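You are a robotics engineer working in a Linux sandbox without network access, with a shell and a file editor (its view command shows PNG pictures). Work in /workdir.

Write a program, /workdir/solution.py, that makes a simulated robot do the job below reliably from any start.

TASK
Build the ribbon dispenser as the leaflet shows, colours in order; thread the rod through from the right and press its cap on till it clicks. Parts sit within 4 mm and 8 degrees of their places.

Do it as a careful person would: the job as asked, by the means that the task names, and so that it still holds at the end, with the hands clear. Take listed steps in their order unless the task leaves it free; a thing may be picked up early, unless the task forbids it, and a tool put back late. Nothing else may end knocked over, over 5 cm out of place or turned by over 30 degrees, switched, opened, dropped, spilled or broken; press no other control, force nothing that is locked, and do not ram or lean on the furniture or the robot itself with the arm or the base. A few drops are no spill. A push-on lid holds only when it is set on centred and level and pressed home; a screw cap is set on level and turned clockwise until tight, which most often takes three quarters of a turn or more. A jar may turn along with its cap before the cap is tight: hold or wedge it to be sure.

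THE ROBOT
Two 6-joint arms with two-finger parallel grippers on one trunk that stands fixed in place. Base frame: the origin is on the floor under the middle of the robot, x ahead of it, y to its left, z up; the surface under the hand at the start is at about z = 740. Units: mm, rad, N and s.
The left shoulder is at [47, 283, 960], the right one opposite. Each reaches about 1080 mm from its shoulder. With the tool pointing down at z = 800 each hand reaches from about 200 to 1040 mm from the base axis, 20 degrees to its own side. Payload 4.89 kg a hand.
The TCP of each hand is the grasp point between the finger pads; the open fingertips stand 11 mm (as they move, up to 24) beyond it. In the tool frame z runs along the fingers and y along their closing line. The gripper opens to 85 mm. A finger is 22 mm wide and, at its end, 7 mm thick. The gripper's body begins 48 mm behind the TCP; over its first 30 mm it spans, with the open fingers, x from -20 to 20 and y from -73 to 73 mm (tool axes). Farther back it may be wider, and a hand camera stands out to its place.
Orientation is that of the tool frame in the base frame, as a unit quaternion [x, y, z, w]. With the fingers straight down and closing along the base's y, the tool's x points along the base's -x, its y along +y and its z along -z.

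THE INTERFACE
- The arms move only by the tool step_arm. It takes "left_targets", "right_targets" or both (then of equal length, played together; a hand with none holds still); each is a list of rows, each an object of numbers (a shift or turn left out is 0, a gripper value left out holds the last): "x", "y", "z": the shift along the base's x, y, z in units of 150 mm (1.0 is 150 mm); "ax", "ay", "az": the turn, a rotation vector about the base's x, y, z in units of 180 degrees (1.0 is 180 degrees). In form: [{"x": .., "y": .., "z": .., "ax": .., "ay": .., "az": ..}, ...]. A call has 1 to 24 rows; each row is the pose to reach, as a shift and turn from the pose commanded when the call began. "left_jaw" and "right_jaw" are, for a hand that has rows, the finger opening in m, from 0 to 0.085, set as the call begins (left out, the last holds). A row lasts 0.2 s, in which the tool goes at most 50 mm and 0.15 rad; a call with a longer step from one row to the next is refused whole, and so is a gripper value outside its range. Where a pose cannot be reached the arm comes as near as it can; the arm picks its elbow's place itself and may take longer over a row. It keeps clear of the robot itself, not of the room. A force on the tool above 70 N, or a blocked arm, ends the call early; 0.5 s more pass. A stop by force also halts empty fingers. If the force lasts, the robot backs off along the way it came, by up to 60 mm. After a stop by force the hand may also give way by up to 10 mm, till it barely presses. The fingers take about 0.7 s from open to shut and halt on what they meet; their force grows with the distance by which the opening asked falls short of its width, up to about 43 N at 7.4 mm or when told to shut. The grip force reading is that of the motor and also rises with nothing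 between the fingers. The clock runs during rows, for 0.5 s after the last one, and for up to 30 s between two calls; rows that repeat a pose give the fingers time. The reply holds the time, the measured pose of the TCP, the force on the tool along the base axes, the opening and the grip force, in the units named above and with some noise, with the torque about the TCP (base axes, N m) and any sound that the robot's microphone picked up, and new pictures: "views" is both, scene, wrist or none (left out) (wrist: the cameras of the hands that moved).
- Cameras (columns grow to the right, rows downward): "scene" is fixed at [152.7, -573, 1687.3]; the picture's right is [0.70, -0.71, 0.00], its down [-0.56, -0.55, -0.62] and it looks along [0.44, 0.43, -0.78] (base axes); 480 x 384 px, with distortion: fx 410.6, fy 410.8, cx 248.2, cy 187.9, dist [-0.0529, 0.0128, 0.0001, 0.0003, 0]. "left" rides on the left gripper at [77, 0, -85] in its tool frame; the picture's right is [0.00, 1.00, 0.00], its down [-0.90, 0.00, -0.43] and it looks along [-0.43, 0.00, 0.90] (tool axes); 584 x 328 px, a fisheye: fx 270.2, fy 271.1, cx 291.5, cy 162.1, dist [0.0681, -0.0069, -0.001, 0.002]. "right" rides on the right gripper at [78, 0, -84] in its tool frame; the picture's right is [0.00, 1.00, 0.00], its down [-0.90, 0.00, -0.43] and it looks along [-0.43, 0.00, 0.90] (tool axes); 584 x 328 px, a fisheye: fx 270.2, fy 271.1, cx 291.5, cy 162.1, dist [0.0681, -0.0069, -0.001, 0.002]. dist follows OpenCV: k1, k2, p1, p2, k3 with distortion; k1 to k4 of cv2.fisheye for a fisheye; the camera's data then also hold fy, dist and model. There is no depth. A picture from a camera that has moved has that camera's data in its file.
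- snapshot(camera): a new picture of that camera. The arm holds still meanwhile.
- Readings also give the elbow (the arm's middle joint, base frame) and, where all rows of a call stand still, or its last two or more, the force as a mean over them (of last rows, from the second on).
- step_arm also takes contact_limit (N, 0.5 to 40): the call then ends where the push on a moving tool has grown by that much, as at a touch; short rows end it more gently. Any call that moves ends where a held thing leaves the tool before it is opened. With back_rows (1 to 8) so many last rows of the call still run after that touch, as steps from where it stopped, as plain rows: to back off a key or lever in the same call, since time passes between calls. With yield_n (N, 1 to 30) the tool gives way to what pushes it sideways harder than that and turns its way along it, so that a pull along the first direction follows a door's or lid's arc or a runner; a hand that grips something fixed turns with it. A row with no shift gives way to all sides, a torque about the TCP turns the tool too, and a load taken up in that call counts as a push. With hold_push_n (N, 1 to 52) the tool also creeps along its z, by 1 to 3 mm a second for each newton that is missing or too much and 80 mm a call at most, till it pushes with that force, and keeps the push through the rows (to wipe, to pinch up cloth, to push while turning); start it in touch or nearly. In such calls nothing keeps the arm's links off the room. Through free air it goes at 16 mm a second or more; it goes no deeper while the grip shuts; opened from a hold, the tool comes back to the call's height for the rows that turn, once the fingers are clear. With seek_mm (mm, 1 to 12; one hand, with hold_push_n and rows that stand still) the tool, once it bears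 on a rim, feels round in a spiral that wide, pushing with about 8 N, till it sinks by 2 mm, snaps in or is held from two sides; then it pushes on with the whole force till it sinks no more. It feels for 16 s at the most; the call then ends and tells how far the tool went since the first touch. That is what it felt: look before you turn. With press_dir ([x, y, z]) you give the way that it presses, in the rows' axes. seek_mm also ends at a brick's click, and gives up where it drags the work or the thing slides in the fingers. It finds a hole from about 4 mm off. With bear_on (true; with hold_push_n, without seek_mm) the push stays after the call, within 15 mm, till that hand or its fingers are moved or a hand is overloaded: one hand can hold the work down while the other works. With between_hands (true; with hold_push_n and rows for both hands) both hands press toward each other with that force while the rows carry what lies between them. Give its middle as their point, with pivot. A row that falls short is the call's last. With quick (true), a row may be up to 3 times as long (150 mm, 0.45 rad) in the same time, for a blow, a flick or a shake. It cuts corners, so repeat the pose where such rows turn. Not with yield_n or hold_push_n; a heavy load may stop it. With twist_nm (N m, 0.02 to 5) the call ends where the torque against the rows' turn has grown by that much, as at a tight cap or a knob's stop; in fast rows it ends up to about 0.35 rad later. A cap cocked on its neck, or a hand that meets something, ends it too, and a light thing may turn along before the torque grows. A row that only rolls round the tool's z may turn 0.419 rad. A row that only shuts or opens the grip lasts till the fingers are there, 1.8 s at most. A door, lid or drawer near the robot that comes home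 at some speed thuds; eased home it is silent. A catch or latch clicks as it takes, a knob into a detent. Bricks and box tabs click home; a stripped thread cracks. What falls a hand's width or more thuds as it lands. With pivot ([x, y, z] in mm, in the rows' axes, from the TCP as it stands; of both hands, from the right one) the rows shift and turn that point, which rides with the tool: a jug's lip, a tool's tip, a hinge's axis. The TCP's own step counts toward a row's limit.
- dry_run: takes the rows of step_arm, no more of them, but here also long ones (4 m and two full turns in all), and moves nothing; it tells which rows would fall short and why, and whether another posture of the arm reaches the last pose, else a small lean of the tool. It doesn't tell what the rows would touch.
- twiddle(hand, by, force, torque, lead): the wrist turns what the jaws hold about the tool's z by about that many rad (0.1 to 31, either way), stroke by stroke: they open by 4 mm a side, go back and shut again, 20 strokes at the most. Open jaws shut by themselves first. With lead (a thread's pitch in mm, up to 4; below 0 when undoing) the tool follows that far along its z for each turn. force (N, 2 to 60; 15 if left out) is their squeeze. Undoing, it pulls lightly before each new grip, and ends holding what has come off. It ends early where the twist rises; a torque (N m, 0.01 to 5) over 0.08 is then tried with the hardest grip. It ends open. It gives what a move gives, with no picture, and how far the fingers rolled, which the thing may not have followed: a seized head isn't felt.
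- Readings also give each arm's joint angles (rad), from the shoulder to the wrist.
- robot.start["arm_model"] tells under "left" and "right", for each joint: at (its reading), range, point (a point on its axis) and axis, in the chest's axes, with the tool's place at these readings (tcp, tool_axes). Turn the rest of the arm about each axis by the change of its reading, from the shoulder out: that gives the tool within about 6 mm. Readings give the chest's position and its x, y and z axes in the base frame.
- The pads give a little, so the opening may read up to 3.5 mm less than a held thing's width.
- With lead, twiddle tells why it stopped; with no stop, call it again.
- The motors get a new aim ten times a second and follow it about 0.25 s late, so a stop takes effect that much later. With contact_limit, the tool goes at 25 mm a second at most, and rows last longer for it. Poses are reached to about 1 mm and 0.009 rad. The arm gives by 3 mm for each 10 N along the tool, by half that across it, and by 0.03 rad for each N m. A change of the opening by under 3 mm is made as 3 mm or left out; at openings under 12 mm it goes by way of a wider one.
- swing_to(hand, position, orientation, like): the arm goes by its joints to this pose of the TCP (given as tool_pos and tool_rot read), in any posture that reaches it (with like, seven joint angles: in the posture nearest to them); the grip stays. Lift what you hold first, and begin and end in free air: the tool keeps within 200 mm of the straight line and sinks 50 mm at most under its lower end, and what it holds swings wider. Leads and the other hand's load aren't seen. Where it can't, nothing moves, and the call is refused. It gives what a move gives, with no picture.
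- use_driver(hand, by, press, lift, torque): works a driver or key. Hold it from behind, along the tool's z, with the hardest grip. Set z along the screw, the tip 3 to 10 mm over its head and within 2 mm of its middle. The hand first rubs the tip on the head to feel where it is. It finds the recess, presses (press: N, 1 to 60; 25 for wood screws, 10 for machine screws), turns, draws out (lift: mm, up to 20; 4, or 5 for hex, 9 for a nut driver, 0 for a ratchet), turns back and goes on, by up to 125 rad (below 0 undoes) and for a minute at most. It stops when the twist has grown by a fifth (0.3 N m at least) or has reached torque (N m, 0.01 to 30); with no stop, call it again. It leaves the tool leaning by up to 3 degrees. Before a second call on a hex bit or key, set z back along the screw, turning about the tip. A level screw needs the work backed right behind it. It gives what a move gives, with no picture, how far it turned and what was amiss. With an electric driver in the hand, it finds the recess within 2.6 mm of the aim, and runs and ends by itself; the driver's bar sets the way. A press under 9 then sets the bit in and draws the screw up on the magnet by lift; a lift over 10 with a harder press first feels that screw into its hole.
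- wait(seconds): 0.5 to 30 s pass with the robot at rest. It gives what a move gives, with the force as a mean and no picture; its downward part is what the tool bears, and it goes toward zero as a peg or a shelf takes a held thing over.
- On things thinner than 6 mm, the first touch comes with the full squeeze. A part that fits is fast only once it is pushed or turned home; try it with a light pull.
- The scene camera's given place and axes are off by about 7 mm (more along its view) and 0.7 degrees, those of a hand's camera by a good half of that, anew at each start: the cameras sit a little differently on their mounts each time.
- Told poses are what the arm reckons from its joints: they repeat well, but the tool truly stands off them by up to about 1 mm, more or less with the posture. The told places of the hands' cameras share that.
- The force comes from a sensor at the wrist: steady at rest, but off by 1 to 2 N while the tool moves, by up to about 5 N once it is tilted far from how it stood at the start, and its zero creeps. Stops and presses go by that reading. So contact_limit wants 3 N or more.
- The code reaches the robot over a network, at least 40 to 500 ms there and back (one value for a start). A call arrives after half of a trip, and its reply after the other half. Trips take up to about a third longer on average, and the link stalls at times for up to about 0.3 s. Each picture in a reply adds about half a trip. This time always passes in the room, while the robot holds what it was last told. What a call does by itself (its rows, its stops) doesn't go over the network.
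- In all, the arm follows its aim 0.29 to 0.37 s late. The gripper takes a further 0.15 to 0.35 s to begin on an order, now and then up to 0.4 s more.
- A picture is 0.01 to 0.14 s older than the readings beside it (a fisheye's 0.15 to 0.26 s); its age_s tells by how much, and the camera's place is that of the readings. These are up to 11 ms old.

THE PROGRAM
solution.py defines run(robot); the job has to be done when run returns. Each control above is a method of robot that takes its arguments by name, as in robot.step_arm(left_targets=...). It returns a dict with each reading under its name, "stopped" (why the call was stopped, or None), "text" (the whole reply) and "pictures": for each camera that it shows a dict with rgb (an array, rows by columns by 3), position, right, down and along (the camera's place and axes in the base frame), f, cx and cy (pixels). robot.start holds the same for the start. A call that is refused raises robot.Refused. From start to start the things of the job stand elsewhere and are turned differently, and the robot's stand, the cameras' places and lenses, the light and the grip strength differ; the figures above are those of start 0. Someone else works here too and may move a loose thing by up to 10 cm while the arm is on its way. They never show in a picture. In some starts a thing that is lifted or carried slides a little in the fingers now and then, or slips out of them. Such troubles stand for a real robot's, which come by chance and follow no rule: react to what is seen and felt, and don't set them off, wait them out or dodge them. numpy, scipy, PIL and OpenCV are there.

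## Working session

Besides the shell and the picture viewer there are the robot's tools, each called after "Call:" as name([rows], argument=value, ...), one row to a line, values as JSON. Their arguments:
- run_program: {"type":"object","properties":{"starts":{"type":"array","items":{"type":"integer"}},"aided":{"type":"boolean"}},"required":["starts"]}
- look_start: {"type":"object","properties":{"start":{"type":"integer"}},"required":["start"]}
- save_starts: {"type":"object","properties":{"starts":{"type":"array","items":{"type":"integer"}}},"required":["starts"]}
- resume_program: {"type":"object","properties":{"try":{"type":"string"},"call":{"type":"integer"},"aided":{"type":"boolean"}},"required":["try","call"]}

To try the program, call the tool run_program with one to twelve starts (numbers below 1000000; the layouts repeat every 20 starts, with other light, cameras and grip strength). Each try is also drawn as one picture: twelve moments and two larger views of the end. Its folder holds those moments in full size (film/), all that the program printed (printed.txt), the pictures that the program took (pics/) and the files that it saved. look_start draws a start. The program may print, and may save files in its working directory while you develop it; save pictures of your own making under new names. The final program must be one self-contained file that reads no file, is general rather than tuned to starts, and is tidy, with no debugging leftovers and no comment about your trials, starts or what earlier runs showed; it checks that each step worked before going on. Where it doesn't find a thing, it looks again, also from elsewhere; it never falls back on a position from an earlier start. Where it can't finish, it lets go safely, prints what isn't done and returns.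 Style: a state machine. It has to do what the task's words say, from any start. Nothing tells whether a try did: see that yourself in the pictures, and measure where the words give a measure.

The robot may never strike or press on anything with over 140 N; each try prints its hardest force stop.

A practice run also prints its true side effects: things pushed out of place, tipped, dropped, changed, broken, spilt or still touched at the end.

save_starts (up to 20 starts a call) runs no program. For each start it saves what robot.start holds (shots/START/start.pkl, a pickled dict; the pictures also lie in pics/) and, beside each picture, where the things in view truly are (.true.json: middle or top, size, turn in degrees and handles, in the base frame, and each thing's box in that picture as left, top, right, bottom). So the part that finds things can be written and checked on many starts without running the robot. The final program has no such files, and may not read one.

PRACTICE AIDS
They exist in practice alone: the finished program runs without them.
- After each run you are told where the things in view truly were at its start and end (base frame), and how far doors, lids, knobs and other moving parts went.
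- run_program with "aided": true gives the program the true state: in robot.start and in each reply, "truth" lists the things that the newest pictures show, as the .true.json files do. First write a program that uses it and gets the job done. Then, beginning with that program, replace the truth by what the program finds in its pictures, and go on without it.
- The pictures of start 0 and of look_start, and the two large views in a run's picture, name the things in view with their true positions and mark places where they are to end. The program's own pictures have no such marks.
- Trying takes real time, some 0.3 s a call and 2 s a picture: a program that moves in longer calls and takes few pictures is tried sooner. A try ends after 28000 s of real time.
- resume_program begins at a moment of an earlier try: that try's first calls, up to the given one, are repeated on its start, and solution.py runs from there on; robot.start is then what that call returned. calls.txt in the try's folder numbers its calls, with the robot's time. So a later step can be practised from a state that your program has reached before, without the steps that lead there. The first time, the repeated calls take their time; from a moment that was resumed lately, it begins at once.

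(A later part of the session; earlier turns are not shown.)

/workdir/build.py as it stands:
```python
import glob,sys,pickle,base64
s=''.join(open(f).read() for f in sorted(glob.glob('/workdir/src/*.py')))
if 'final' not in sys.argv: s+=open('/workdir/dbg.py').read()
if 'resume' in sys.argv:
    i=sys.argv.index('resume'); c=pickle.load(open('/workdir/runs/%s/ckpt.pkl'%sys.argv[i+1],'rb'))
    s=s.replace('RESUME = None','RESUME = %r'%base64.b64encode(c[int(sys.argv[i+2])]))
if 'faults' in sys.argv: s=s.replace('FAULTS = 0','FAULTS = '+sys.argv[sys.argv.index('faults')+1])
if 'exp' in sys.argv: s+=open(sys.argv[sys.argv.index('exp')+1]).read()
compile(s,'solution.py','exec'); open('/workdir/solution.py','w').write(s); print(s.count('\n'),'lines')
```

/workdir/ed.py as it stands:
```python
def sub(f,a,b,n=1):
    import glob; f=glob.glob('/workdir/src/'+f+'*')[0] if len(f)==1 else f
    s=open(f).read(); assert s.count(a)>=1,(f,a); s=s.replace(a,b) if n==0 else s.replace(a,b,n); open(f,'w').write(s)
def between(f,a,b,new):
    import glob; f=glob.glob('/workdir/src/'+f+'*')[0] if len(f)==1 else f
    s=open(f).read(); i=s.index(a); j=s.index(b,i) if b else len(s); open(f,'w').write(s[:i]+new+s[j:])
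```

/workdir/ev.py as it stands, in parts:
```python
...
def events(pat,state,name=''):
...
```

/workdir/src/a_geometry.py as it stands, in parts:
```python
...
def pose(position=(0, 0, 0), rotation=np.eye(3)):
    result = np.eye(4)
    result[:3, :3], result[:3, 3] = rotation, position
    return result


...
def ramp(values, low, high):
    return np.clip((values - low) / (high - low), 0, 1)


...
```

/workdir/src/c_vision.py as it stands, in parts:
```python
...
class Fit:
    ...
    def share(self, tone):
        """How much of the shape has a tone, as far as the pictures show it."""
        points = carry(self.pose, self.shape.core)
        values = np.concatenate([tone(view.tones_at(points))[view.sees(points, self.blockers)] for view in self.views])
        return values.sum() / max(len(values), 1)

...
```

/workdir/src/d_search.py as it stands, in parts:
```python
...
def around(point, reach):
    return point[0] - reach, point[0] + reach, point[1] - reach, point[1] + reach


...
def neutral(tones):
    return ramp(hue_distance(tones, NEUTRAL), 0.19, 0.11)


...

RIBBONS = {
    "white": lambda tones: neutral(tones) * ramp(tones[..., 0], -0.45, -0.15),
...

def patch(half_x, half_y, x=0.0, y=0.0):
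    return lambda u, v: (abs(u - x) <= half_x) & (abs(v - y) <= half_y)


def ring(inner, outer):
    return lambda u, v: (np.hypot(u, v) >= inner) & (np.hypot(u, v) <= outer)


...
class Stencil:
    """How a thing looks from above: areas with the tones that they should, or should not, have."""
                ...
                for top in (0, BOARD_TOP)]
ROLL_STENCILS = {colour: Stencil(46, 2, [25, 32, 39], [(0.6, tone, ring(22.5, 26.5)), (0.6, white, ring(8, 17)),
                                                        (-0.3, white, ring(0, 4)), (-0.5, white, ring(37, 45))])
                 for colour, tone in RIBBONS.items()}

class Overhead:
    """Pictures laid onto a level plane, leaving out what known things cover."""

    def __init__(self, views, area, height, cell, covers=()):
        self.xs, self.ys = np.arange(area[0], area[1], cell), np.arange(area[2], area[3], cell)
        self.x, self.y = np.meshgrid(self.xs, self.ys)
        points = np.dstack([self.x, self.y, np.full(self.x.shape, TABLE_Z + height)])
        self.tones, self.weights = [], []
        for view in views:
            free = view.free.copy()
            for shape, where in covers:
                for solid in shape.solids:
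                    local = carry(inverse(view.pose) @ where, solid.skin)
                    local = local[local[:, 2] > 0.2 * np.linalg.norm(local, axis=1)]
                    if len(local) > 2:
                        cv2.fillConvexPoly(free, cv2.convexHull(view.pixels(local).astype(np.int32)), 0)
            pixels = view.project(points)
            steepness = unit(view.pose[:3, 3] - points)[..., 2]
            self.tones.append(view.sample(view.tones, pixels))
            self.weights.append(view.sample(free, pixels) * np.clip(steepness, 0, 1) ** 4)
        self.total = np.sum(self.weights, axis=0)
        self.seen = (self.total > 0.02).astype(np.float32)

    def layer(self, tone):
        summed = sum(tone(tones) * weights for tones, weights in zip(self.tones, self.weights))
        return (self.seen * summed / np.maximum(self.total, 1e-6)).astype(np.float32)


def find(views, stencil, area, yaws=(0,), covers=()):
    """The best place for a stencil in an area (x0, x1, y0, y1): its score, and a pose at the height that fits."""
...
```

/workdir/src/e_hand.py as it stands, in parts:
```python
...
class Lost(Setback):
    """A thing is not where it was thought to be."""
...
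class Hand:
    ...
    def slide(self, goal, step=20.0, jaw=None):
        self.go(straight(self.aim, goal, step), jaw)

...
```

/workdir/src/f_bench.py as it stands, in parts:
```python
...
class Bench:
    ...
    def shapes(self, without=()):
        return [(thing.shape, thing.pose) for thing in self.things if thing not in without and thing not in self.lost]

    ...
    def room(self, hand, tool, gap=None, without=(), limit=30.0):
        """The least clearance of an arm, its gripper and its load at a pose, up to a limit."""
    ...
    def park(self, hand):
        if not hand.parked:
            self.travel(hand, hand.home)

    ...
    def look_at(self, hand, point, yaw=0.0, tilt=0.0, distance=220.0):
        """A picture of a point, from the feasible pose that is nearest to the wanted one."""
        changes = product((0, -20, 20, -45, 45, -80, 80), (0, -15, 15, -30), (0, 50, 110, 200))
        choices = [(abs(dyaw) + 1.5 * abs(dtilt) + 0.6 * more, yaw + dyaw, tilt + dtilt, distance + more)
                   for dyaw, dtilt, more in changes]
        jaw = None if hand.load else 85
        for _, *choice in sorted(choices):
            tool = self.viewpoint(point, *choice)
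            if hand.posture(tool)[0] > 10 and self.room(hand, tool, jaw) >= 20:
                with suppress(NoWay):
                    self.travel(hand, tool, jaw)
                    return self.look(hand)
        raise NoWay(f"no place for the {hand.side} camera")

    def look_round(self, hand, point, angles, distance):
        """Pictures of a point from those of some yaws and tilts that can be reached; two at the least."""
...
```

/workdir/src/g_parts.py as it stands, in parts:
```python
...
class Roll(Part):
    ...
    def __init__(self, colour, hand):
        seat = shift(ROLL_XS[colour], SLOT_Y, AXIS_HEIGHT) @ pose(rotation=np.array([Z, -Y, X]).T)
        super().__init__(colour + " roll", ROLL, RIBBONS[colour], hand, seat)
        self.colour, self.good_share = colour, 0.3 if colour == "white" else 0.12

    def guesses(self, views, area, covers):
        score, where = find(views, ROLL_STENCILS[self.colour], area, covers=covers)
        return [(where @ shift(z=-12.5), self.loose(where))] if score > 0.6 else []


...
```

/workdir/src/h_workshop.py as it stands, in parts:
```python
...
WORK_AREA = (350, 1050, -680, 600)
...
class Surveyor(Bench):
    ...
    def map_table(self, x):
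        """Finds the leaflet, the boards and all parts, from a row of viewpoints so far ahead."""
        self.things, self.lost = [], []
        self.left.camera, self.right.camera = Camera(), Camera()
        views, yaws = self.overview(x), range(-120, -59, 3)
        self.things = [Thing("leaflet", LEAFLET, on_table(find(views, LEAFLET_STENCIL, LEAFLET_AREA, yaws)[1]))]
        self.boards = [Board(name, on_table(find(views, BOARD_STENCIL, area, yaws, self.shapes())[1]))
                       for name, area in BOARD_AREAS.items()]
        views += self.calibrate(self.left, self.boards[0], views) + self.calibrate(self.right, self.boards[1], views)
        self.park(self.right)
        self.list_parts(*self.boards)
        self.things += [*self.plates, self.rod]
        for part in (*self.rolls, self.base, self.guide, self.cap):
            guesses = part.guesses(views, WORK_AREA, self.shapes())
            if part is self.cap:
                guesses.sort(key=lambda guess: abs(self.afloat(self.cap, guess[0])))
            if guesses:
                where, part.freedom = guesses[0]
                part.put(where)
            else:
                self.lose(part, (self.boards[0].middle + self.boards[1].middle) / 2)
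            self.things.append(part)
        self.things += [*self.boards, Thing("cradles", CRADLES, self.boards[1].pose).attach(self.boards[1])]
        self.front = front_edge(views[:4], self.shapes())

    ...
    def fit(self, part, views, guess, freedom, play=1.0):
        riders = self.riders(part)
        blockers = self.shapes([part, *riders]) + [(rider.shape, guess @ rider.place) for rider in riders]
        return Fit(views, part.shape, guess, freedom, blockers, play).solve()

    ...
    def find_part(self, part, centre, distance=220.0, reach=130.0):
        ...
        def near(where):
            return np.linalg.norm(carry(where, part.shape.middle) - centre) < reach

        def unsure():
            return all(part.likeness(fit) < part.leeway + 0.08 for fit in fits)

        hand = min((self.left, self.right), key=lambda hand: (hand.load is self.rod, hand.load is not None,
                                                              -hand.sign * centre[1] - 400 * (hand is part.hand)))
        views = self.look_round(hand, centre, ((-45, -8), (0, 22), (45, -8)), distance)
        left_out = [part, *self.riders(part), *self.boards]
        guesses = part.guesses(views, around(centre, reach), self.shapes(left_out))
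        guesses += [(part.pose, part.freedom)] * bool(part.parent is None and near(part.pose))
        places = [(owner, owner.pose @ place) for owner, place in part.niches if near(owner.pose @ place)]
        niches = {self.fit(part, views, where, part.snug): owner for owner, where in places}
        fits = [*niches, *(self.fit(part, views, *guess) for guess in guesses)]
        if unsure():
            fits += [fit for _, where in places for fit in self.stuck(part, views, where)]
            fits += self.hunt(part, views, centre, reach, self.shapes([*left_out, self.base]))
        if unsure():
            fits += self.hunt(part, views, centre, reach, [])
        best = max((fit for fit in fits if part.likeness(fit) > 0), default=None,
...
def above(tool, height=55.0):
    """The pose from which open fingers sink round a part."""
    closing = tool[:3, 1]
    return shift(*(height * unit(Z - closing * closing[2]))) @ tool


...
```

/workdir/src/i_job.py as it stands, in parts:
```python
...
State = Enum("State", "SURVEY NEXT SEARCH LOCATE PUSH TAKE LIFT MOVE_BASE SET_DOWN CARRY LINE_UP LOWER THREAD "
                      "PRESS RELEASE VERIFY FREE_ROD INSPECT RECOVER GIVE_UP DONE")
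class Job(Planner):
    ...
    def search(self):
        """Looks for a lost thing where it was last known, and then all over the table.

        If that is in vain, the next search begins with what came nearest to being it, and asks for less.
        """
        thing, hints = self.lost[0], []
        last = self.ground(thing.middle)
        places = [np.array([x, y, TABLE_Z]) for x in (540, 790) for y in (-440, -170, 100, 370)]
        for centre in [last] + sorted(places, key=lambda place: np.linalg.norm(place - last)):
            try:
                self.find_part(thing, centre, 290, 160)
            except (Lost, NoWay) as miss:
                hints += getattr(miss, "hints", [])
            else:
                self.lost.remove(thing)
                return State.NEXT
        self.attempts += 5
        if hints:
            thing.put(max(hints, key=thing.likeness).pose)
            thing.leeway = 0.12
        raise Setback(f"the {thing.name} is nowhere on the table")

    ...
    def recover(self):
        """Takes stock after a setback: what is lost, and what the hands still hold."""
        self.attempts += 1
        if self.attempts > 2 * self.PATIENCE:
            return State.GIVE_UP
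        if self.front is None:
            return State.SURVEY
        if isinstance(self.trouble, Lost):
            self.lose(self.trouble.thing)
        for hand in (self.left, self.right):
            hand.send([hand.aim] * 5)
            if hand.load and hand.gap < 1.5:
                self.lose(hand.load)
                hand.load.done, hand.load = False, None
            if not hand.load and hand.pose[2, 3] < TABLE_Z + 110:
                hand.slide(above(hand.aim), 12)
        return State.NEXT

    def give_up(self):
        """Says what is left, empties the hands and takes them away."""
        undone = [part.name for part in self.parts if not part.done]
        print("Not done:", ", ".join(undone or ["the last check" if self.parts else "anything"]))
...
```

```bash
cd /workdir && cp -r src src_026 && python - <<'EOF'
from ed import *
between('d','RIBBONS = {','def patch(','''COLOURS = {
    "green": lambda tones: ramp(tones[..., 1], -0.28, -0.42) * ramp(tones[..., 0], -0.3, -0.6),
    "red": lambda tones: ramp(tones[..., 1], 0.35, 0.55),
    "yellow": lambda tones: ramp(tones[..., 2], 0.3, 0.55) * ramp(tones[..., 1], 0.35, 0.2),
    "purple": lambda tones: ramp(tones[..., 2], -0.45, -0.65),
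}


def white_ribbon(tones):
    """Every roll has white labels, so any colour speaks against it."""
    coloured = np.max([tone(tones) for tone in COLOURS.values()], axis=0)
    return neutral(tones) * ramp(tones[..., 0], -0.45, -0.15) - 2.5 * coloured


RIBBONS = {"white": white_ribbon, **COLOURS}


''')
between('d','ROLL_STENCILS = {','class Overhead','''

def roll_stencil(tone):
    """A white label in a band of ribbon. A white band counts for little, as the boards are pale too."""
    band, label, surround = (0.25, 1.0, -0.7) if tone is white_ribbon else (0.6, 0.6, -0.5)
    return Stencil(46, 2, [25, 32, 39], [(band, tone, ring(22.5, 26.5)), (label, white, ring(8, 17)),
                                         (-0.3, white, ring(0, 4)), (surround, white, ring(37, 45))])


''')
sub('g','find(views, ROLL_STENCILS[self.colour], area','find(views, roll_stencil(self.tone), area')
sub('g','self.colour, self.good_share = colour, 0.3 if colour == "white" else 0.12','self.good_share = 0.3 if colour == "white" else 0.12')
sub('h','''            guesses = part.guesses(views, WORK_AREA, self.shapes())
''','''            area = around(self.boards[1].middle, 210) if part in self.rolls else WORK_AREA
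            guesses = part.guesses(views, area, self.shapes())
''')
EOF
python build.py; cat > t56.py <<'EOF'
from ev import *
import sys
for pat in sys.argv[1:]:
  for run,c,job,views in events(pat,'LOCATE','roll'):
    p=job.part
    if not views or p.name[:3] not in('whi','yel','pur'): continue
    g=p.guesses(views,around(p.middle,130),job.shapes([p,*job.boards]))
    if not g: print(run,c,p.name,'no guess'); continue
    f=job.fit(p,views,*g[0])
    ts=[t for v in views for t in v.truth if 'roll' in t['name']]
    t=min(ts,key=lambda t:np.linalg.norm(f.pose[:3,3]-t['centre']))
    print(run,c,p.name,'sc %.2f own %.2f white %.2f err %.1f tilt %d'%(f.score,f.share(p.tone),f.share(white_ribbon),np.linalg.norm(f.pose[:3,3]-t['centre']),t['tilt']),flush=True)
EOF
(python t56.py 020 > v/o1.txt &  python t56.py 025 > v/o2.txt; wait); cat v/o1.txt v/o2.txt | sort -k3,3 -s
```

```text
2348 lines
020_start26 379 purple roll sc 0.94 own 0.31 white -0.16 err 1.1 tilt 0
020_start28 266 purple roll sc 0.93 own 0.32 white -0.21 err 0.9 tilt 0
020_start28 291 purple roll no guess
020_start29 302 purple roll sc 0.89 own 0.34 white -0.27 err 2.3 tilt 0
020_start29 320 purple roll sc 0.89 own 0.33 white -0.25 err 2.5 tilt 0
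020_start30 467 purple roll sc 0.91 own 0.34 white -0.31 err 1.6 tilt 0
020_start33 299 purple roll sc 0.91 own 0.32 white -0.20 err 0.9 tilt 0
020_start33 326 purple roll sc 0.91 own 0.32 white -0.20 err 0.7 tilt 0
020_start34 305 purple roll sc 0.89 own 0.32 white -0.21 err 2.7 tilt 0
020_start35 367 purple roll sc 0.86 own 0.34 white -0.30 err 1.0 tilt 27
020_start35 393 purple roll sc 0.53 own 0.48 white -0.75 err 1.8 tilt 40
020_start36 276 purple roll sc 0.89 own 0.33 white -0.24 err 2.1 tilt 0
025_start48 311 purple roll sc 0.92 own 0.32 white -0.21 err 1.3 tilt 0
025_start49 418 purple roll sc 0.91 own 0.33 white -0.25 err 1.5 tilt 0
025_start50 336 purple roll sc 0.92 own 0.34 white -0.29 err 1.7 tilt 0
025_start53 370 purple roll sc 0.91 own 0.33 white -0.23 err 1.2 tilt 0
025_start53 398 purple roll sc 0.89 own 0.33 white -0.23 err 2.6 tilt 180
025_start54 348 purple roll sc 0.91 own 0.32 white -0.22 err 2.5 tilt 0
025_start54 374 purple roll sc 0.90 own 0.32 white -0.23 err 2.3 tilt 0
025_start56 384 purple roll sc 0.91 own 0.32 white -0.19 err 1.4 tilt 0
025_start56 411 purple roll sc 0.90 own 0.32 white -0.21 err 1.3 tilt 0
025_start57 358 purple roll sc 0.90 own 0.33 white -0.24 err 1.7 tilt 0
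025_start58 430 purple roll sc 0.92 own 0.32 white -0.21 err 0.4 tilt 0
025_start58 454 purple roll sc 0.91 own 0.32 white -0.22 err 0.7 tilt 0
025_start59 352 purple roll sc 0.89 own 0.38 white -0.42 err 1.4 tilt 16
025_start60 288 purple roll sc 0.88 own 0.33 white -0.24 err 2.0 tilt 0
025_start60 314 purple roll sc 0.86 own 0.38 white -0.42 err 2.1 tilt 15
020_start25 202 white roll sc 0.70 own 0.94 white 0.94 err 2.8 tilt 0
020_start25 228 white roll sc 0.68 own 0.94 white 0.94 err 2.8 tilt 0
020_start26 214 white roll sc 0.72 own 0.93 white 0.93 err 1.3 tilt 0
020_start26 240 white roll sc 0.61 own 0.93 white 0.93 err 1.2 tilt 0
020_start28 151 white roll sc 0.66 own 0.93 white 0.93 err 2.5 tilt 15
020_start29 162 white roll sc 0.71 own 0.92 white 0.92 err 2.9 tilt 0
020_start30 278 white roll sc 0.71 own 0.93 white 0.93 err 3.7 tilt 0
020_start30 307 white roll no guess
020_start33 162 white roll sc 0.65 own 0.93 white 0.93 err 2.0 tilt 21
020_start34 166 white roll sc 0.69 own 0.93 white 0.93 err 3.7 tilt 15
020_start35 239 white roll no guess
020_start35 253 white roll sc 0.67 own 0.92 white 0.92 err 2.7 tilt 27
020_start36 162 white roll sc 0.71 own 0.92 white 0.92 err 3.5 tilt 0
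025_start48 145 white roll sc 0.69 own 0.92 white 0.92 err 2.9 tilt 15
025_start48 172 white roll sc 0.65 own 0.82 white 0.82 err 2.7 tilt 23
025_start49 205 white roll sc 0.70 own 0.93 white 0.93 err 3.0 tilt 0
025_start50 195 white roll sc 0.71 own 0.93 white 0.93 err 3.9 tilt 0
025_start53 239 white roll sc 0.66 own 0.91 white 0.91 err 1.9 tilt 21
025_start54 164 white roll sc 0.67 own 0.92 white 0.92 err 3.7 tilt 15
025_start56 244 white roll sc 0.69 own 0.93 white 0.93 err 3.1 tilt 0
025_start57 243 white roll sc 0.68 own 0.92 white 0.92 err 3.0 tilt 15
025_start58 244 white roll sc 0.73 own 0.86 white 0.86 err 2.5 tilt 0
025_start58 265 white roll sc 0.73 own 0.87 white 0.87 err 2.8 tilt 0
025_start59 162 white roll sc 0.74 own 0.82 white 0.82 err 2.0 tilt 0
025_start60 147 white roll sc 0.65 own 0.84 white 0.84 err 1.7 tilt 25
020_start25 335 yellow roll sc 0.83 own 0.27 white -0.09 err 2.3 tilt 0
020_start26 351 yellow roll sc 0.93 own 0.29 white -0.15 err 2.4 tilt 0
020_start28 238 yellow roll sc 0.93 own 0.28 white -0.10 err 1.0 tilt 0
020_start29 273 yellow roll sc 0.90 own 0.28 white -0.15 err 1.6 tilt 0
020_start30 414 yellow roll sc 0.93 own 0.28 white -0.14 err 0.6 tilt 0
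020_start30 442 yellow roll no guess
020_start33 270 yellow roll sc 0.91 own 0.26 white -0.09 err 1.1 tilt 0
020_start34 276 yellow roll sc 0.93 own 0.28 white -0.13 err 1.9 tilt 0
020_start35 338 yellow roll sc 0.94 own 0.30 white -0.18 err 0.3 tilt 0
020_start36 248 yellow roll sc 0.94 own 0.30 white -0.18 err 0.6 tilt 0
025_start48 256 yellow roll sc 0.94 own 0.29 white -0.14 err 0.8 tilt 0
025_start48 283 yellow roll sc 0.94 own 0.28 white -0.14 err 0.9 tilt 0
025_start49 362 yellow roll sc 0.94 own 0.28 white -0.12 err 1.6 tilt 0
025_start49 390 yellow roll sc 0.91 own 0.29 white -0.15 err 1.3 tilt 0
025_start50 307 yellow roll sc 0.90 own 0.26 white -0.05 err 1.3 tilt 0
025_start53 341 yellow roll sc 0.93 own 0.29 white -0.17 err 0.4 tilt 0
025_start54 319 yellow roll sc 0.91 own 0.29 white -0.16 err 2.1 tilt 0
025_start56 355 yellow roll sc 0.86 own 0.26 white -0.05 err 1.4 tilt 0
025_start57 329 yellow roll sc 0.95 own 0.31 white -0.20 err 0.8 tilt 0
025_start58 378 yellow roll sc 0.95 own 0.28 white -0.14 err 0.4 tilt 0
025_start58 402 yellow roll sc 0.87 own 0.34 white -0.34 err 1.2 tilt 31
025_start59 298 yellow roll sc 0.95 own 0.29 white -0.15 err 0.5 tilt 0
025_start59 324 yellow roll sc 0.95 own 0.28 white -0.12 err 0.6 tilt 0
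025_start60 260 yellow roll sc 0.94 own 0.29 white -0.16 err 0.7 tilt 0
```

```bash
cd /workdir && python - <<'EOF'
from ed import *
sub('f','''        jaw = None if hand.load else 85
''','''        jaw, movable = None if hand.load else 85, [hand.partner] * hand.partner.idle
''')
sub('f','self.room(hand, tool, jaw) >= 20','self.room(hand, tool, jaw, movable) >= 20')
sub('h','''        views = self.look_round(hand, centre, ((-45, -8), (0, 22), (45, -8)), distance)
''','''        try:
            views = self.look_round(hand, centre, ((-45, -8), (0, 22), (45, -8)), distance)
        except NoWay as trouble:
            raise Lost(part) from trouble
''')
sub('i','''            except (Lost, NoWay) as miss:
                hints += getattr(miss, "hints", [])
''','''            except Lost as miss:
                hints += miss.hints
''')
sub('i','''                hand.slide(above(hand.aim), 12)
        return State.NEXT
''','''                hand.slide(above(hand.aim), 12)
            if isinstance(self.trouble, NoWay) and hand.idle:
                with suppress(NoWay):
                    self.park(hand)
        return State.NEXT
''')
EOF
python build.py; cat mock.py | head -80; time (seq 0 19 | xargs -P2 -I{} sh -c 'python mock.py {} 2>&1 | tail -1')
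```

```text
2354 lines
"""Kinematic dry run of the logic: the survey replays a run's pictures, later fits are stubs. python mock.py LAYOUT [-v]"""
import sys,pickle,glob,io,zlib,time,numpy as np,contextlib,cv2
from scipy.spatial.transform import Rotation as Rot
def rundir(n):
    for pat in ('014','012','011'):
        d=glob.glob(f'/workdir/runs/{pat}_start{n}')
        if d: return d[0]
def setup(n):
    ns={'__name__':'sol'}; exec(compile(open('/workdir/solution.py').read(),'solution.py','exec'),ns)
    d=rundir(n); log=pickle.load(open(d+'/log.pkl','rb'))
    files={c:sorted(glob.glob(d+f'/pics/*_{c}.png'),key=lambda f:int(f.split('/')[-1].split('_')[0])) for c in ('left','right','scene')}
    pics=[]; T={}
    for k,(_,_,e) in enumerate(log):
        for c,p in e.get('pictures',{}).items():
            p['file']=files[c].pop(0) if files[c] else None
            if k: pics.append((c,p,e))
    for c,p,e in [(0,0,log[0][2])]+pics[:10]:
        for t in e.get('truth') or []: T.setdefault((t['name'],tuple(np.round(np.array(t['centre'])/8))),t)
    R=Rot
    class R:
        offline=True
        class Refused(Exception): pass
        start=log[0][2]; clock=0; pics=0; real=True
        def reply(s,**k):
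            r={'heard':'snap','stopped':None,'text':'','pictures':{},'clock':s.clock}
            for h in ('left','right'):
                r[h+'_tool_pos']=s.p[h][:3,3].tolist(); r[h+'_tool_rot']=Rot.from_matrix(s.p[h][:3,:3]).as_quat().tolist()
                r[h+'_finger_gap']=s.g[h]; r[h+'_contact_force']=[0,0,0]; r[h+'_wrist_torque']=[0,0,0]
            return r
        def wait(s,**k): return s.reply()
        def step_arm(s,**k):
            for h in ('left','right'):
                rows=k.get(h+'_targets')
                if not rows: continue
                assert 1<=len(rows)<=24,len(rows)
                p0=last=s.p[h]
                for r in rows:
                    p=ns['pose'](p0[:3,3]+150*np.array([r[a] for a in 'xyz']),Rot.from_rotvec(np.pi*np.array([r[a] for a in ('ax','ay','az')])).as_matrix()@p0[:3,:3])
                    dd,aa=ns['apart'](last,p); assert dd<=50 and aa<=8.59,(dd,aa); last=p
                s.p[h]=last; s.clock+=0.2*len(rows)+1
                if h+'_jaw' in k:
                    s.g[h]=k[h+'_jaw']*1000; assert 0<=s.g[h]<=85
                    if s.g[h]==0: s.g[h]=job.part.hold.width
                if k.get('views') and s.real:
                    i=next(i for i,x in enumerate(pics) if x[0]==h); c,p,e=pics.pop(i)
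                    r=s.reply(); r['pictures']={h:dict(p,rgb=cv2.imread(p['file'])[...,::-1])}; r['truth']=e.get('truth'); return r
            return s.reply()
    robot=R(); rec=ns['_REC'][0]=ns['_Rec'](robot); job=ns['Job'](rec)
    robot.p={h.side:h.aim for h in (job.left,job.right)}; robot.g={h.side:h.gap for h in (job.left,job.right)}
    with contextlib.redirect_stdout(io.StringIO()): job.survey()
    T=list(T.values())
    for p in job.parts:
        ts=[t for t in T if t['name']==ns['_NAMES'][id(p.shape)]]
        e=min([np.linalg.norm(p.middle-t['centre']) for t in ts]+[999])
        if e>9 or p in job.lost: print('survey:',p.name,'off by %.0f'%e,'LOST'*(p in job.lost))
    robot.real=False
    class V(ns['View']):
        def __init__(s,h): s.tool=h.pose; s.camera=h.camera; s.blockers=[]; robot.pics+=1
    ns['Hand'].look=lambda s:V(s)
    def solved(s,*a,**k): s.score=1; s.count=100; return s
    ns['Fit'].solve=ns['Fit'].refine=ns['Fit'].search=solved
    ns['Fit'].share=lambda s,t:1
    ns['Surveyor'].tell_cap_ends=lambda s,v:None
    tp=ns['Planner'].turning_poses
    def tps(s,r):
        p=tp(s,r); print('turning:',r.name,ns['carry'](ns['inverse'](s.base.pose)@p[0],r.place[:3,3]).round() if p else None); return p
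    ns['Planner'].turning_poses=tps
    go=ns['Hand'].go
    def gos(h,poses,jaw=None):
        if h.load in job.rolls and ns['_STATE'][0]=='carry': print('   leg',len(poses),'tilt',[int(ns['angle_between']((p@h.load.place)[:3,2],np.array([0,0,1.]))) for p in poses[::2]],'z',[int((p@h.load.place)[2,3]-740) for p in poses[::2]])
        return go(h,poses,jaw)
    ns['Hand'].go=gos
    for c in ('Base','Plate','Roll','Rod','Cap','Guide'): ns[c].guesses=lambda s,*a:[]
    fit=ns['Surveyor'].fit
    def lower(self,part,views,guess,freedom,play=1.0):
        f=fit(self,part,views,guess,freedom,play)
        if isinstance(part,ns['Part']) and freedom is part.snug and part.parent is None: f.score=0
        if freedom.shape[1]==3 and ns['apart'](guess,part.pose)[1]>3: f.score=.6
        return f
    ns['Surveyor'].fit=lower
0 calls 270 pics 97 clock 723 cpu 25
1 calls 287 pics 101 clock 773 cpu 31
2 calls 283 pics 101 clock 749 cpu 26
3 calls 289 pics 101 clock 782 cpu 29
4 calls 290 pics 101 clock 789 cpu 27
5 calls 286 pics 101 clock 762 cpu 24
6 calls 285 pics 101 clock 762 cpu 25
7 calls 287 pics 101 clock 773 cpu 27
8 calls 271 pics 97 clock 720 cpu 23
9 calls 290 pics 101 clock 778 cpu 26
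10 calls 290 pics 100 clock 791 cpu 29
11 calls 288 pics 101 clock 771 cpu 25
12 calls 300 pics 105 clock 815 cpu 29
13 calls 287 pics 101 clock 779 cpu 27
14 calls 288 pics 101 clock 776 cpu 28
15 calls 287 pics 101 clock 780 cpu 28
16 calls 287 pics 101 clock 770 cpu 28
17 calls 286 pics 101 clock 776 cpu 31
18 calls 292 pics 101 clock 794 cpu 27
19 calls 285 pics 101 clock 765 cpu 25
real	7m40.387s
user	14m46.389s
sys	0m16.828s
```

```bash
cd /workdir && python build.py faults 0.35 && grep -n '^FAULTS' solution.py
```

```text
2354 lines
2307:FAULTS = 0.35; FIRST = [1, 1, 1, 7, 7, 12]
```

Call:
run_program(starts=[61,62,63,64,65,66,67,68,69,70,72,75], aided=true)

```text
start 61: the program ran to its end; ended at 1320 s after 539 calls; force stops 0; side effects: none; picture: runs/027_start61/film.png
truly, at the start (base frame, mm): dispenser base middle [706.0, -74.0, 758.0], turned -176.0 degrees; end plate middle [760.0, 321.0, 776.0], turned -109.0 degrees; end plate middle [740.0, 264.0, 776.0], turned -109.0 degrees; plywood divider middle [836.0, 295.0, 773.0], turned -109.0 degrees; plywood divider middle [818.0, 244.0, 773.0], turned -109.0 degrees; plywood divider middle [800.0, 193.0, 773.0], turned -109.0 degrees; plywood divider middle [782.0, 142.0, 773.0], turned -109.0 degrees; taped ribbon roll middle [704.0, -483.0, 752.0], turned -167.0 degrees; taped ribbon roll middle [662.0, -251.0, 766.0], turned -89.0 degrees; taped ribbon roll middle [836.0, -429.0, 752.0], turned 127.0 degrees; taped ribbon roll middle [664.0, -341.0, 766.0], turned -89.0 degrees; taped ribbon roll middle [831.0, -192.0, 760.0], turned 140.0 degrees; headed rod middle [576.0, -299.0, 768.0], turned -92.0 degrees; ribbon guide middle [589.0, 211.0, 767.0], turned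 -73.0 degrees; rod cap middle [713.0, 188.0, 764.0], turned -110.0 degrees; ribbon board middle [678.0, -296.0, 755.0], turned -89.0 degrees
truly, at the end (base frame, mm): dispenser base middle [644.0, -46.0, 758.0], turned -90.0 degrees; end plate middle [653.0, 36.0, 784.0], turned -90.0 degrees; end plate middle [651.0, -128.0, 784.0], turned -90.0 degrees; plywood divider middle [652.0, -94.0, 781.0], turned -90.0 degrees; plywood divider middle [652.0, -62.0, 781.0], turned -91.0 degrees; taped ribbon roll middle [653.0, 17.0, 790.0], turned -1.0 degrees; taped ribbon roll middle [653.0, -14.0, 790.0], turned -1.0 degrees; taped ribbon roll middle [652.0, -46.0, 790.0], turned 0.0 degrees; taped ribbon roll middle [651.0, -78.0, 790.0], turned 179.0 degrees; taped ribbon roll middle [651.0, -109.0, 790.0], turned 0.0 degrees; headed rod middle [652.0, -49.0, 789.0], turned -174.0 degrees; ribbon guide middle [602.0, -46.0, 775.0], turned -91.0 degrees; rod cap middle [653.0, 50.0, 789.0], turned -1.0 degrees; satin petal box middle [560.0, -705.0, 755.0], turned -91.0 degrees; ribbon board middle [678.0, -296.0, 755.0], turned -89.0 degrees; hair clip box middle [660.0, -705.0, 756.0], turned -90.0 degrees
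t.
END calls 539 real 1786 cpu 159 clock 1319.9
                                                                                                                                                                                                                                                                                                                                                                                                                                                                                                                                                                                                                                                                                                                                                                                                                                                                                                                                                                                                                                                                                                                                                                                                                                                                                                                                                                                                                                                                                                                                                                                                                                                                                                                                                                                                                                                                                                                                                                                                                                                                                                                                                                                                                                                                                                                                                                                                                                                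                                                                                                  .

start 62: the program ran to its end; ended at 1697 s after 649 calls; force stops 0; side effects: none; picture: runs/027_start62/film.png
truly, at the start (base frame, mm): dispenser base middle [797.0, 42.0, 758.0], turned -39.0 degrees; end plate middle [734.0, 401.0, 776.0], turned -81.0 degrees; end plate middle [743.0, 340.0, 776.0], turned -81.0 degrees; plywood divider middle [813.0, 413.0, 773.0], turned -81.0 degrees; plywood divider middle [821.0, 359.0, 773.0], turned -81.0 degrees; plywood divider middle [829.0, 306.0, 773.0], turned -81.0 degrees; plywood divider middle [838.0, 253.0, 773.0], turned -81.0 degrees; taped ribbon roll middle [829.0, -386.0, 762.0], turned 143.0 degrees; taped ribbon roll middle [736.0, -216.0, 766.0], turned -89.0 degrees; taped ribbon roll middle [915.0, -358.0, 752.0], turned 11.0 degrees; taped ribbon roll middle [738.0, -306.0, 766.0], turned -89.0 degrees; taped ribbon roll middle [610.0, 77.0, 752.0], turned 127.0 degrees; headed rod middle [650.0, -264.0, 768.0], turned -92.0 degrees; ribbon guide middle [551.0, 270.0, 753.0], turned 83.0 degrees; rod cap middle [762.0, 301.0, 764.0], turned 90.0 degrees; ribbon board middle [752.0, -260.0, 755.0], turned -89.0 degrees
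truly, at the end (base frame, mm): dispenser base middle [747.0, 51.0, 758.0], turned -90.0 degrees; end plate middle [755.0, 133.0, 784.0], turned -90.0 degrees; end plate middle [755.0, -31.0, 784.0], turned -90.0 degrees; plywood divider middle [755.0, 4.0, 781.0], turned -90.0 degrees; taped ribbon roll middle [756.0, 115.0, 790.0], turned 180.0 degrees; taped ribbon roll middle [755.0, 83.0, 790.0], turned 0.0 degrees; taped ribbon roll middle [755.0, 52.0, 790.0], turned 0.0 degrees; taped ribbon roll middle [755.0, 20.0, 790.0], turned 0.0 degrees; taped ribbon roll middle [754.0, -11.0, 790.0], turned -180.0 degrees; headed rod middle [755.0, 48.0, 789.0], turned -89.0 degrees; ribbon guide middle [705.0, 51.0, 775.0], turned -90.0 degrees; rod cap middle [755.0, 147.0, 789.0], turned -180.0 degrees; satin petal box middle [610.0, -655.0, 755.0], turned -91.0 degrees; hair clip box middle [710.0, -655.0, 756.0], turned -90.0 degrees; divider board middle [741.0, 320.0, 747.0], turned -82.0 degrees; ribbon board middle [752.0, -260.0, 755.0], turned -89.0 degrees
t.
END calls 649 real 2229 cpu 298 clock 1697.1
                                                                                                                                                                                                                                                                                                                                                                                                                                                                                                                                                                                                                                                                                                                                                                                                                                                                                                                                                                                                                                                                                                                                                                                                                                                                                                                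                                                                                                                                                                                                                                                                                                                                                                                                                                                                                                                                                                                                                                                                                                                                                                                                                                                                                                                                                                                                                                                                                                                                                                                                                                  .

start 63: the program ran to its end; ended at 1175 s after 489 calls; force stops 0; side effects: none; picture: runs/027_start63/film.png
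truly, at the start (base frame, mm): dispenser base middle [754.0, -77.0, 758.0], turned 70.0 degrees; end plate middle [774.0, 282.0, 776.0], turned -82.0 degrees; end plate middle [782.0, 221.0, 776.0], turned -82.0 degrees; plywood divider middle [854.0, 292.0, 773.0], turned -82.0 degrees; plywood divider middle [861.0, 239.0, 773.0], turned -82.0 degrees; plywood divider middle [868.0, 185.0, 773.0], turned -82.0 degrees; plywood divider middle [875.0, 132.0, 773.0], turned -82.0 degrees; taped ribbon roll middle [683.0, -500.0, 763.0], turned 89.0 degrees; taped ribbon roll middle [758.0, -326.0, 766.0], turned -3.0 degrees; taped ribbon roll middle [820.0, -415.0, 766.0], turned 160.0 degrees; taped ribbon roll middle [684.0, -420.0, 766.0], turned -89.0 degrees; taped ribbon roll middle [913.0, -229.0, 752.0], turned 142.0 degrees; headed rod middle [596.0, -379.0, 768.0], turned -89.0 degrees; ribbon guide middle [648.0, 279.0, 767.0], turned -50.0 degrees; rod cap middle [757.0, 152.0, 764.0], turned 17.0 degrees; ribbon board middle [698.0, -375.0, 755.0], turned -89.0 degrees
truly, at the end (base frame, mm): dispenser base middle [639.0, -87.0, 758.0], turned -90.0 degrees; end plate middle [647.0, -5.0, 784.0], turned -90.0 degrees; end plate middle [648.0, -169.0, 784.0], turned -90.0 degrees; plywood divider middle [648.0, -135.0, 781.0], turned -90.0 degrees; plywood divider middle [648.0, -102.0, 781.0], turned -90.0 degrees; taped ribbon roll middle [648.0, -22.0, 790.0], turned -180.0 degrees; taped ribbon roll middle [647.0, -54.0, 790.0], turned 0.0 degrees; taped ribbon roll middle [648.0, -86.0, 790.0], turned 0.0 degrees; taped ribbon roll middle [648.0, -118.0, 790.0], turned 0.0 degrees; taped ribbon roll middle [648.0, -150.0, 790.0], turned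 0.0 degrees; headed rod middle [647.0, -89.0, 789.0], turned -61.0 degrees; ribbon guide middle [597.0, -87.0, 775.0], turned -90.0 degrees; rod cap middle [647.0, 10.0, 789.0], turned -180.0 degrees; ribbon board middle [698.0, -375.0, 755.0], turned -89.0 degrees; satin petal box middle [610.0, -755.0, 755.0], turned -91.0 degrees; hair clip box middle [710.0, -755.0, 756.0], turned -90.0 degrees
t.
END calls 489 real 1569 cpu 120 clock 1175.4
                                                                                                                                                                                                                                                                                                                                                                                                                                                                                                                                                                                                                                                                                                                                                                                                                                                                                                                                                                                                                                                                                                                                                                                                                                                                                                                                                                                                                                                                                                                                                                                                                                                                                                                                                                                                                                                                                                                                                                                                                             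                                                                                                                                                                                                                                                                                                                                                                                                                                                                                                                     .

start 64: the program ran to its end; ended at 1205 s after 487 calls; force stops 0; side effects: none; picture: runs/027_start64/film.png
truly, at the start (base frame, mm): dispenser base middle [694.0, -156.0, 758.0], turned -86.0 degrees; end plate middle [741.0, 256.0, 776.0], turned -94.0 degrees; end plate middle [736.0, 195.0, 776.0], turned -94.0 degrees; plywood divider middle [820.0, 251.0, 773.0], turned -94.0 degrees; plywood divider middle [817.0, 197.0, 773.0], turned -94.0 degrees; plywood divider middle [813.0, 143.0, 773.0], turned -94.0 degrees; plywood divider middle [810.0, 89.0, 773.0], turned -94.0 degrees; taped ribbon roll middle [863.0, -449.0, 766.0], turned 134.0 degrees; taped ribbon roll middle [732.0, -355.0, 766.0], turned -92.0 degrees; taped ribbon roll middle [903.0, -325.0, 760.0], turned -130.0 degrees; taped ribbon roll middle [697.0, -460.0, 766.0], turned -176.0 degrees; taped ribbon roll middle [857.0, -43.0, 752.0], turned 80.0 degrees; headed rod middle [644.0, -399.0, 768.0], turned -93.0 degrees; ribbon guide middle [589.0, 198.0, 765.0], turned 56.0 degrees; rod cap middle [766.0, 138.0, 764.0], turned -159.0 degrees; divider board middle [730.0, 176.0, 747.0], turned -94.0 degrees
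truly, at the end (base frame, mm): dispenser base middle [639.0, -93.0, 758.0], turned -90.0 degrees; end plate middle [647.0, -11.0, 784.0], turned -90.0 degrees; end plate middle [647.0, -175.0, 784.0], turned -90.0 degrees; plywood divider middle [647.0, -140.0, 781.0], turned -90.0 degrees; plywood divider middle [647.0, -108.0, 781.0], turned -90.0 degrees; taped ribbon roll middle [646.0, -28.0, 790.0], turned -1.0 degrees; taped ribbon roll middle [646.0, -60.0, 790.0], turned 0.0 degrees; taped ribbon roll middle [647.0, -92.0, 790.0], turned -180.0 degrees; taped ribbon roll middle [647.0, -124.0, 790.0], turned -179.0 degrees; taped ribbon roll middle [646.0, -155.0, 790.0], turned 0.0 degrees; headed rod middle [647.0, -96.0, 789.0], turned -178.0 degrees; ribbon guide middle [597.0, -93.0, 775.0], turned 90.0 degrees; ribbon board middle [746.0, -401.0, 755.0], turned -92.0 degrees; satin petal box middle [610.0, -805.0, 755.0], turned -91.0 degrees
t.
END calls 487 real 1682 cpu 183 clock 1205.3
                                                                                                                                                                                                                                                                                                                                                                                                                                                                                                                                                                                                                                                                                                                                                                                                                                                                                                                                                                                                                                                                                                                                                                                                                                                                                                                                                                                                                               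                                                                                                                                                                                                                                                                                                                                                                                                                                                                                                                                                                                                                                                                                                                                                                                                                                                                                                                                                                                                                                                                                                                   .

start 65: the program ran to its end; ended at 1298 s after 474 calls; force stops 0; side effects: none; picture: runs/027_start65/film.png
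truly, at the start (base frame, mm): dispenser base middle [648.0, -57.0, 758.0], turned 86.0 degrees; end plate middle [587.0, 299.0, 776.0], turned -90.0 degrees; end plate middle [587.0, 238.0, 776.0], turned -90.0 degrees; plywood divider middle [667.0, 299.0, 773.0], turned -90.0 degrees; plywood divider middle [667.0, 245.0, 773.0], turned -90.0 degrees; plywood divider middle [667.0, 191.0, 773.0], turned -90.0 degrees; plywood divider middle [667.0, 137.0, 773.0], turned -90.0 degrees; taped ribbon roll middle [628.0, -537.0, 752.0], turned -85.0 degrees; taped ribbon roll middle [532.0, -296.0, 766.0], turned -88.0 degrees; taped ribbon roll middle [388.0, -384.0, 752.0], turned -21.0 degrees; taped ribbon roll middle [535.0, -385.0, 766.0], turned -88.0 degrees; taped ribbon roll middle [500.0, -138.0, 752.0], turned 85.0 degrees; headed rod middle [447.0, -345.0, 768.0], turned -92.0 degrees; ribbon guide middle [422.0, 38.0, 753.0], turned 93.0 degrees; rod cap middle [613.0, 210.0, 764.0], turned -175.0 degrees; ribbon board middle [549.0, -340.0, 755.0], turned -88.0 degrees
truly, at the end (base frame, mm): dispenser base middle [606.0, -23.0, 758.0], turned -90.0 degrees; end plate middle [614.0, 59.0, 784.0], turned -90.0 degrees; end plate middle [613.0, -105.0, 784.0], turned 90.0 degrees; plywood divider middle [614.0, -71.0, 781.0], turned -90.0 degrees; plywood divider middle [614.0, -38.0, 781.0], turned -90.0 degrees; plywood divider middle [614.0, -6.0, 781.0], turned -90.0 degrees; plywood divider middle [614.0, 26.0, 781.0], turned -90.0 degrees; taped ribbon roll middle [613.0, 41.0, 790.0], turned 0.0 degrees; taped ribbon roll middle [614.0, 10.0, 790.0], turned 0.0 degrees; taped ribbon roll middle [614.0, -22.0, 790.0], turned 0.0 degrees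; taped ribbon roll middle [614.0, -54.0, 790.0], turned 0.0 degrees; taped ribbon roll middle [614.0, -85.0, 790.0], turned 0.0 degrees; headed rod middle [614.0, -26.0, 789.0], turned -88.0 degrees; ribbon guide middle [564.0, -22.0, 775.0], turned 90.0 degrees; rod cap middle [614.0, 74.0, 789.0], turned 180.0 degrees; ribbon board middle [549.0, -340.0, 755.0], turned -88.0 degrees
t.
END calls 474 real 1665 cpu 158 clock 1297.5
                                                                                                                                                                                                                                                                                                                                                                                                                                                                                                                                                                                                                                                                                                                                                                                                                                                                                                                                                                                                                                                                                                                                                                                                                                                                                                                                                                                                                                                                                                                                                                                                                                                                                                                                                                                                                                                                                                                                                                                                                                           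                                                                                                                                                                                                                                                                                                                                                                                                                                                                                                       .

start 66: the program ran to its end; ended at 1155 s after 491 calls; force stops 0; side effects: none; picture: runs/027_start66/film.png
truly, at the start (base frame, mm): dispenser base middle [563.0, 50.0, 758.0], turned 150.0 degrees; end plate middle [633.0, 469.0, 776.0], turned -98.0 degrees; end plate middle [624.0, 408.0, 776.0], turned -98.0 degrees; plywood divider middle [712.0, 458.0, 773.0], turned -98.0 degrees; plywood divider middle [704.0, 404.0, 773.0], turned -98.0 degrees; plywood divider middle [697.0, 351.0, 773.0], turned -98.0 degrees; plywood divider middle [690.0, 297.0, 773.0], turned -98.0 degrees; taped ribbon roll middle [661.0, -375.0, 752.0], turned -132.0 degrees; taped ribbon roll middle [580.0, -150.0, 766.0], turned -94.0 degrees; taped ribbon roll middle [745.0, -267.0, 759.0], turned 147.0 degrees; taped ribbon roll middle [574.0, -240.0, 766.0], turned -94.0 degrees; taped ribbon roll middle [738.0, 5.0, 752.0], turned 103.0 degrees; headed rod middle [490.0, -190.0, 768.0], turned -97.0 degrees; ribbon guide middle [419.0, 276.0, 753.0], turned -102.0 degrees; rod cap middle [569.0, 371.0, 764.0], turned 93.0 degrees; ribbon board middle [592.0, -196.0, 755.0], turned -94.0 degrees
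truly, at the end (base frame, mm): dispenser base middle [604.0, 56.0, 758.0], turned -90.0 degrees; end plate middle [612.0, 138.0, 784.0], turned -90.0 degrees; end plate middle [613.0, -26.0, 784.0], turned -90.0 degrees; plywood divider middle [612.0, 8.0, 781.0], turned -90.0 degrees; plywood divider middle [612.0, 40.0, 781.0], turned -90.0 degrees; plywood divider middle [612.0, 72.0, 781.0], turned -90.0 degrees; plywood divider middle [612.0, 104.0, 781.0], turned -90.0 degrees; taped ribbon roll middle [613.0, 120.0, 790.0], turned 0.0 degrees; taped ribbon roll middle [613.0, 88.0, 790.0], turned 0.0 degrees; taped ribbon roll middle [613.0, 56.0, 790.0], turned 180.0 degrees; taped ribbon roll middle [613.0, 24.0, 790.0], turned 0.0 degrees; taped ribbon roll middle [613.0, -6.0, 790.0], turned 0.0 degrees; headed rod middle [613.0, 53.0, 789.0], turned 0.0 degrees; ribbon guide middle [562.0, 56.0, 775.0], turned -90.0 degrees; rod cap middle [613.0, 152.0, 789.0], turned -180.0 degrees; satin petal box middle [460.0, -605.0, 755.0], turned -91.0 degrees
t.
END calls 491 real 1555 cpu 148 clock 1155.4
                                                                                                                                                                                                                                                                                                                                                                                                                                                                                                                                                                                                                                                                                                                                                                                                                                                                                                                                                                                                                                                                                                                                                                                                                                                                                                                   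                                                                                                                                                                                                                                                                                                                                                                                                                                                                                                                                                                                                                                                                                                                                                                                                                                                                                                                                                                                                                                                                                                                                                                                                                               .

start 67: the program ran to its end; ended at 1067 s after 448 calls; force stops 0; side effects: none; picture: runs/027_start67/film.png
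truly, at the start (base frame, mm): dispenser base middle [664.0, -80.0, 758.0], turned 47.0 degrees; end plate middle [739.0, 289.0, 776.0], turned -92.0 degrees; end plate middle [737.0, 228.0, 776.0], turned -92.0 degrees; plywood divider middle [819.0, 286.0, 773.0], turned -92.0 degrees; plywood divider middle [817.0, 232.0, 773.0], turned -92.0 degrees; plywood divider middle [815.0, 178.0, 773.0], turned -92.0 degrees; plywood divider middle [813.0, 124.0, 773.0], turned -92.0 degrees; taped ribbon roll middle [809.0, -488.0, 752.0], turned -38.0 degrees; taped ribbon roll middle [673.0, -318.0, 766.0], turned -114.0 degrees; taped ribbon roll middle [500.0, -310.0, 752.0], turned -16.0 degrees; taped ribbon roll middle [635.0, -419.0, 766.0], turned -96.0 degrees; taped ribbon roll middle [865.0, -158.0, 752.0], turned 66.0 degrees; headed rod middle [553.0, -366.0, 768.0], turned -100.0 degrees; ribbon guide middle [614.0, 245.0, 767.0], turned -121.0 degrees; rod cap middle [742.0, 163.0, 764.0], turned -82.0 degrees; ribbon board middle [654.0, -376.0, 755.0], turned -96.0 degrees
truly, at the end (base frame, mm): dispenser base middle [653.0, -83.0, 758.0], turned -90.0 degrees; end plate middle [661.0, -1.0, 784.0], turned -90.0 degrees; end plate middle [661.0, -165.0, 784.0], turned -90.0 degrees; plywood divider middle [661.0, -130.0, 781.0], turned -90.0 degrees; plywood divider middle [661.0, -99.0, 781.0], turned -90.0 degrees; taped ribbon roll middle [662.0, -19.0, 790.0], turned -180.0 degrees; taped ribbon roll middle [661.0, -50.0, 790.0], turned 180.0 degrees; taped ribbon roll middle [660.0, -82.0, 790.0], turned 179.0 degrees; taped ribbon roll middle [661.0, -114.0, 790.0], turned 0.0 degrees; taped ribbon roll middle [661.0, -145.0, 790.0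], turned 180.0 degrees; headed rod middle [661.0, -86.0, 789.0], turned -87.0 degrees; ribbon guide middle [611.0, -83.0, 775.0], turned -90.0 degrees; rod cap middle [661.0, 13.0, 789.0], turned 0.0 degrees; ribbon board middle [654.0, -376.0, 755.0], turned -96.0 degrees; satin petal box middle [560.0, -755.0, 755.0], turned -91.0 degrees; hair clip box middle [660.0, -755.0, 756.0], turned -90.0 degrees
t.
END calls 448 real 1407 cpu 117 clock 1067.1
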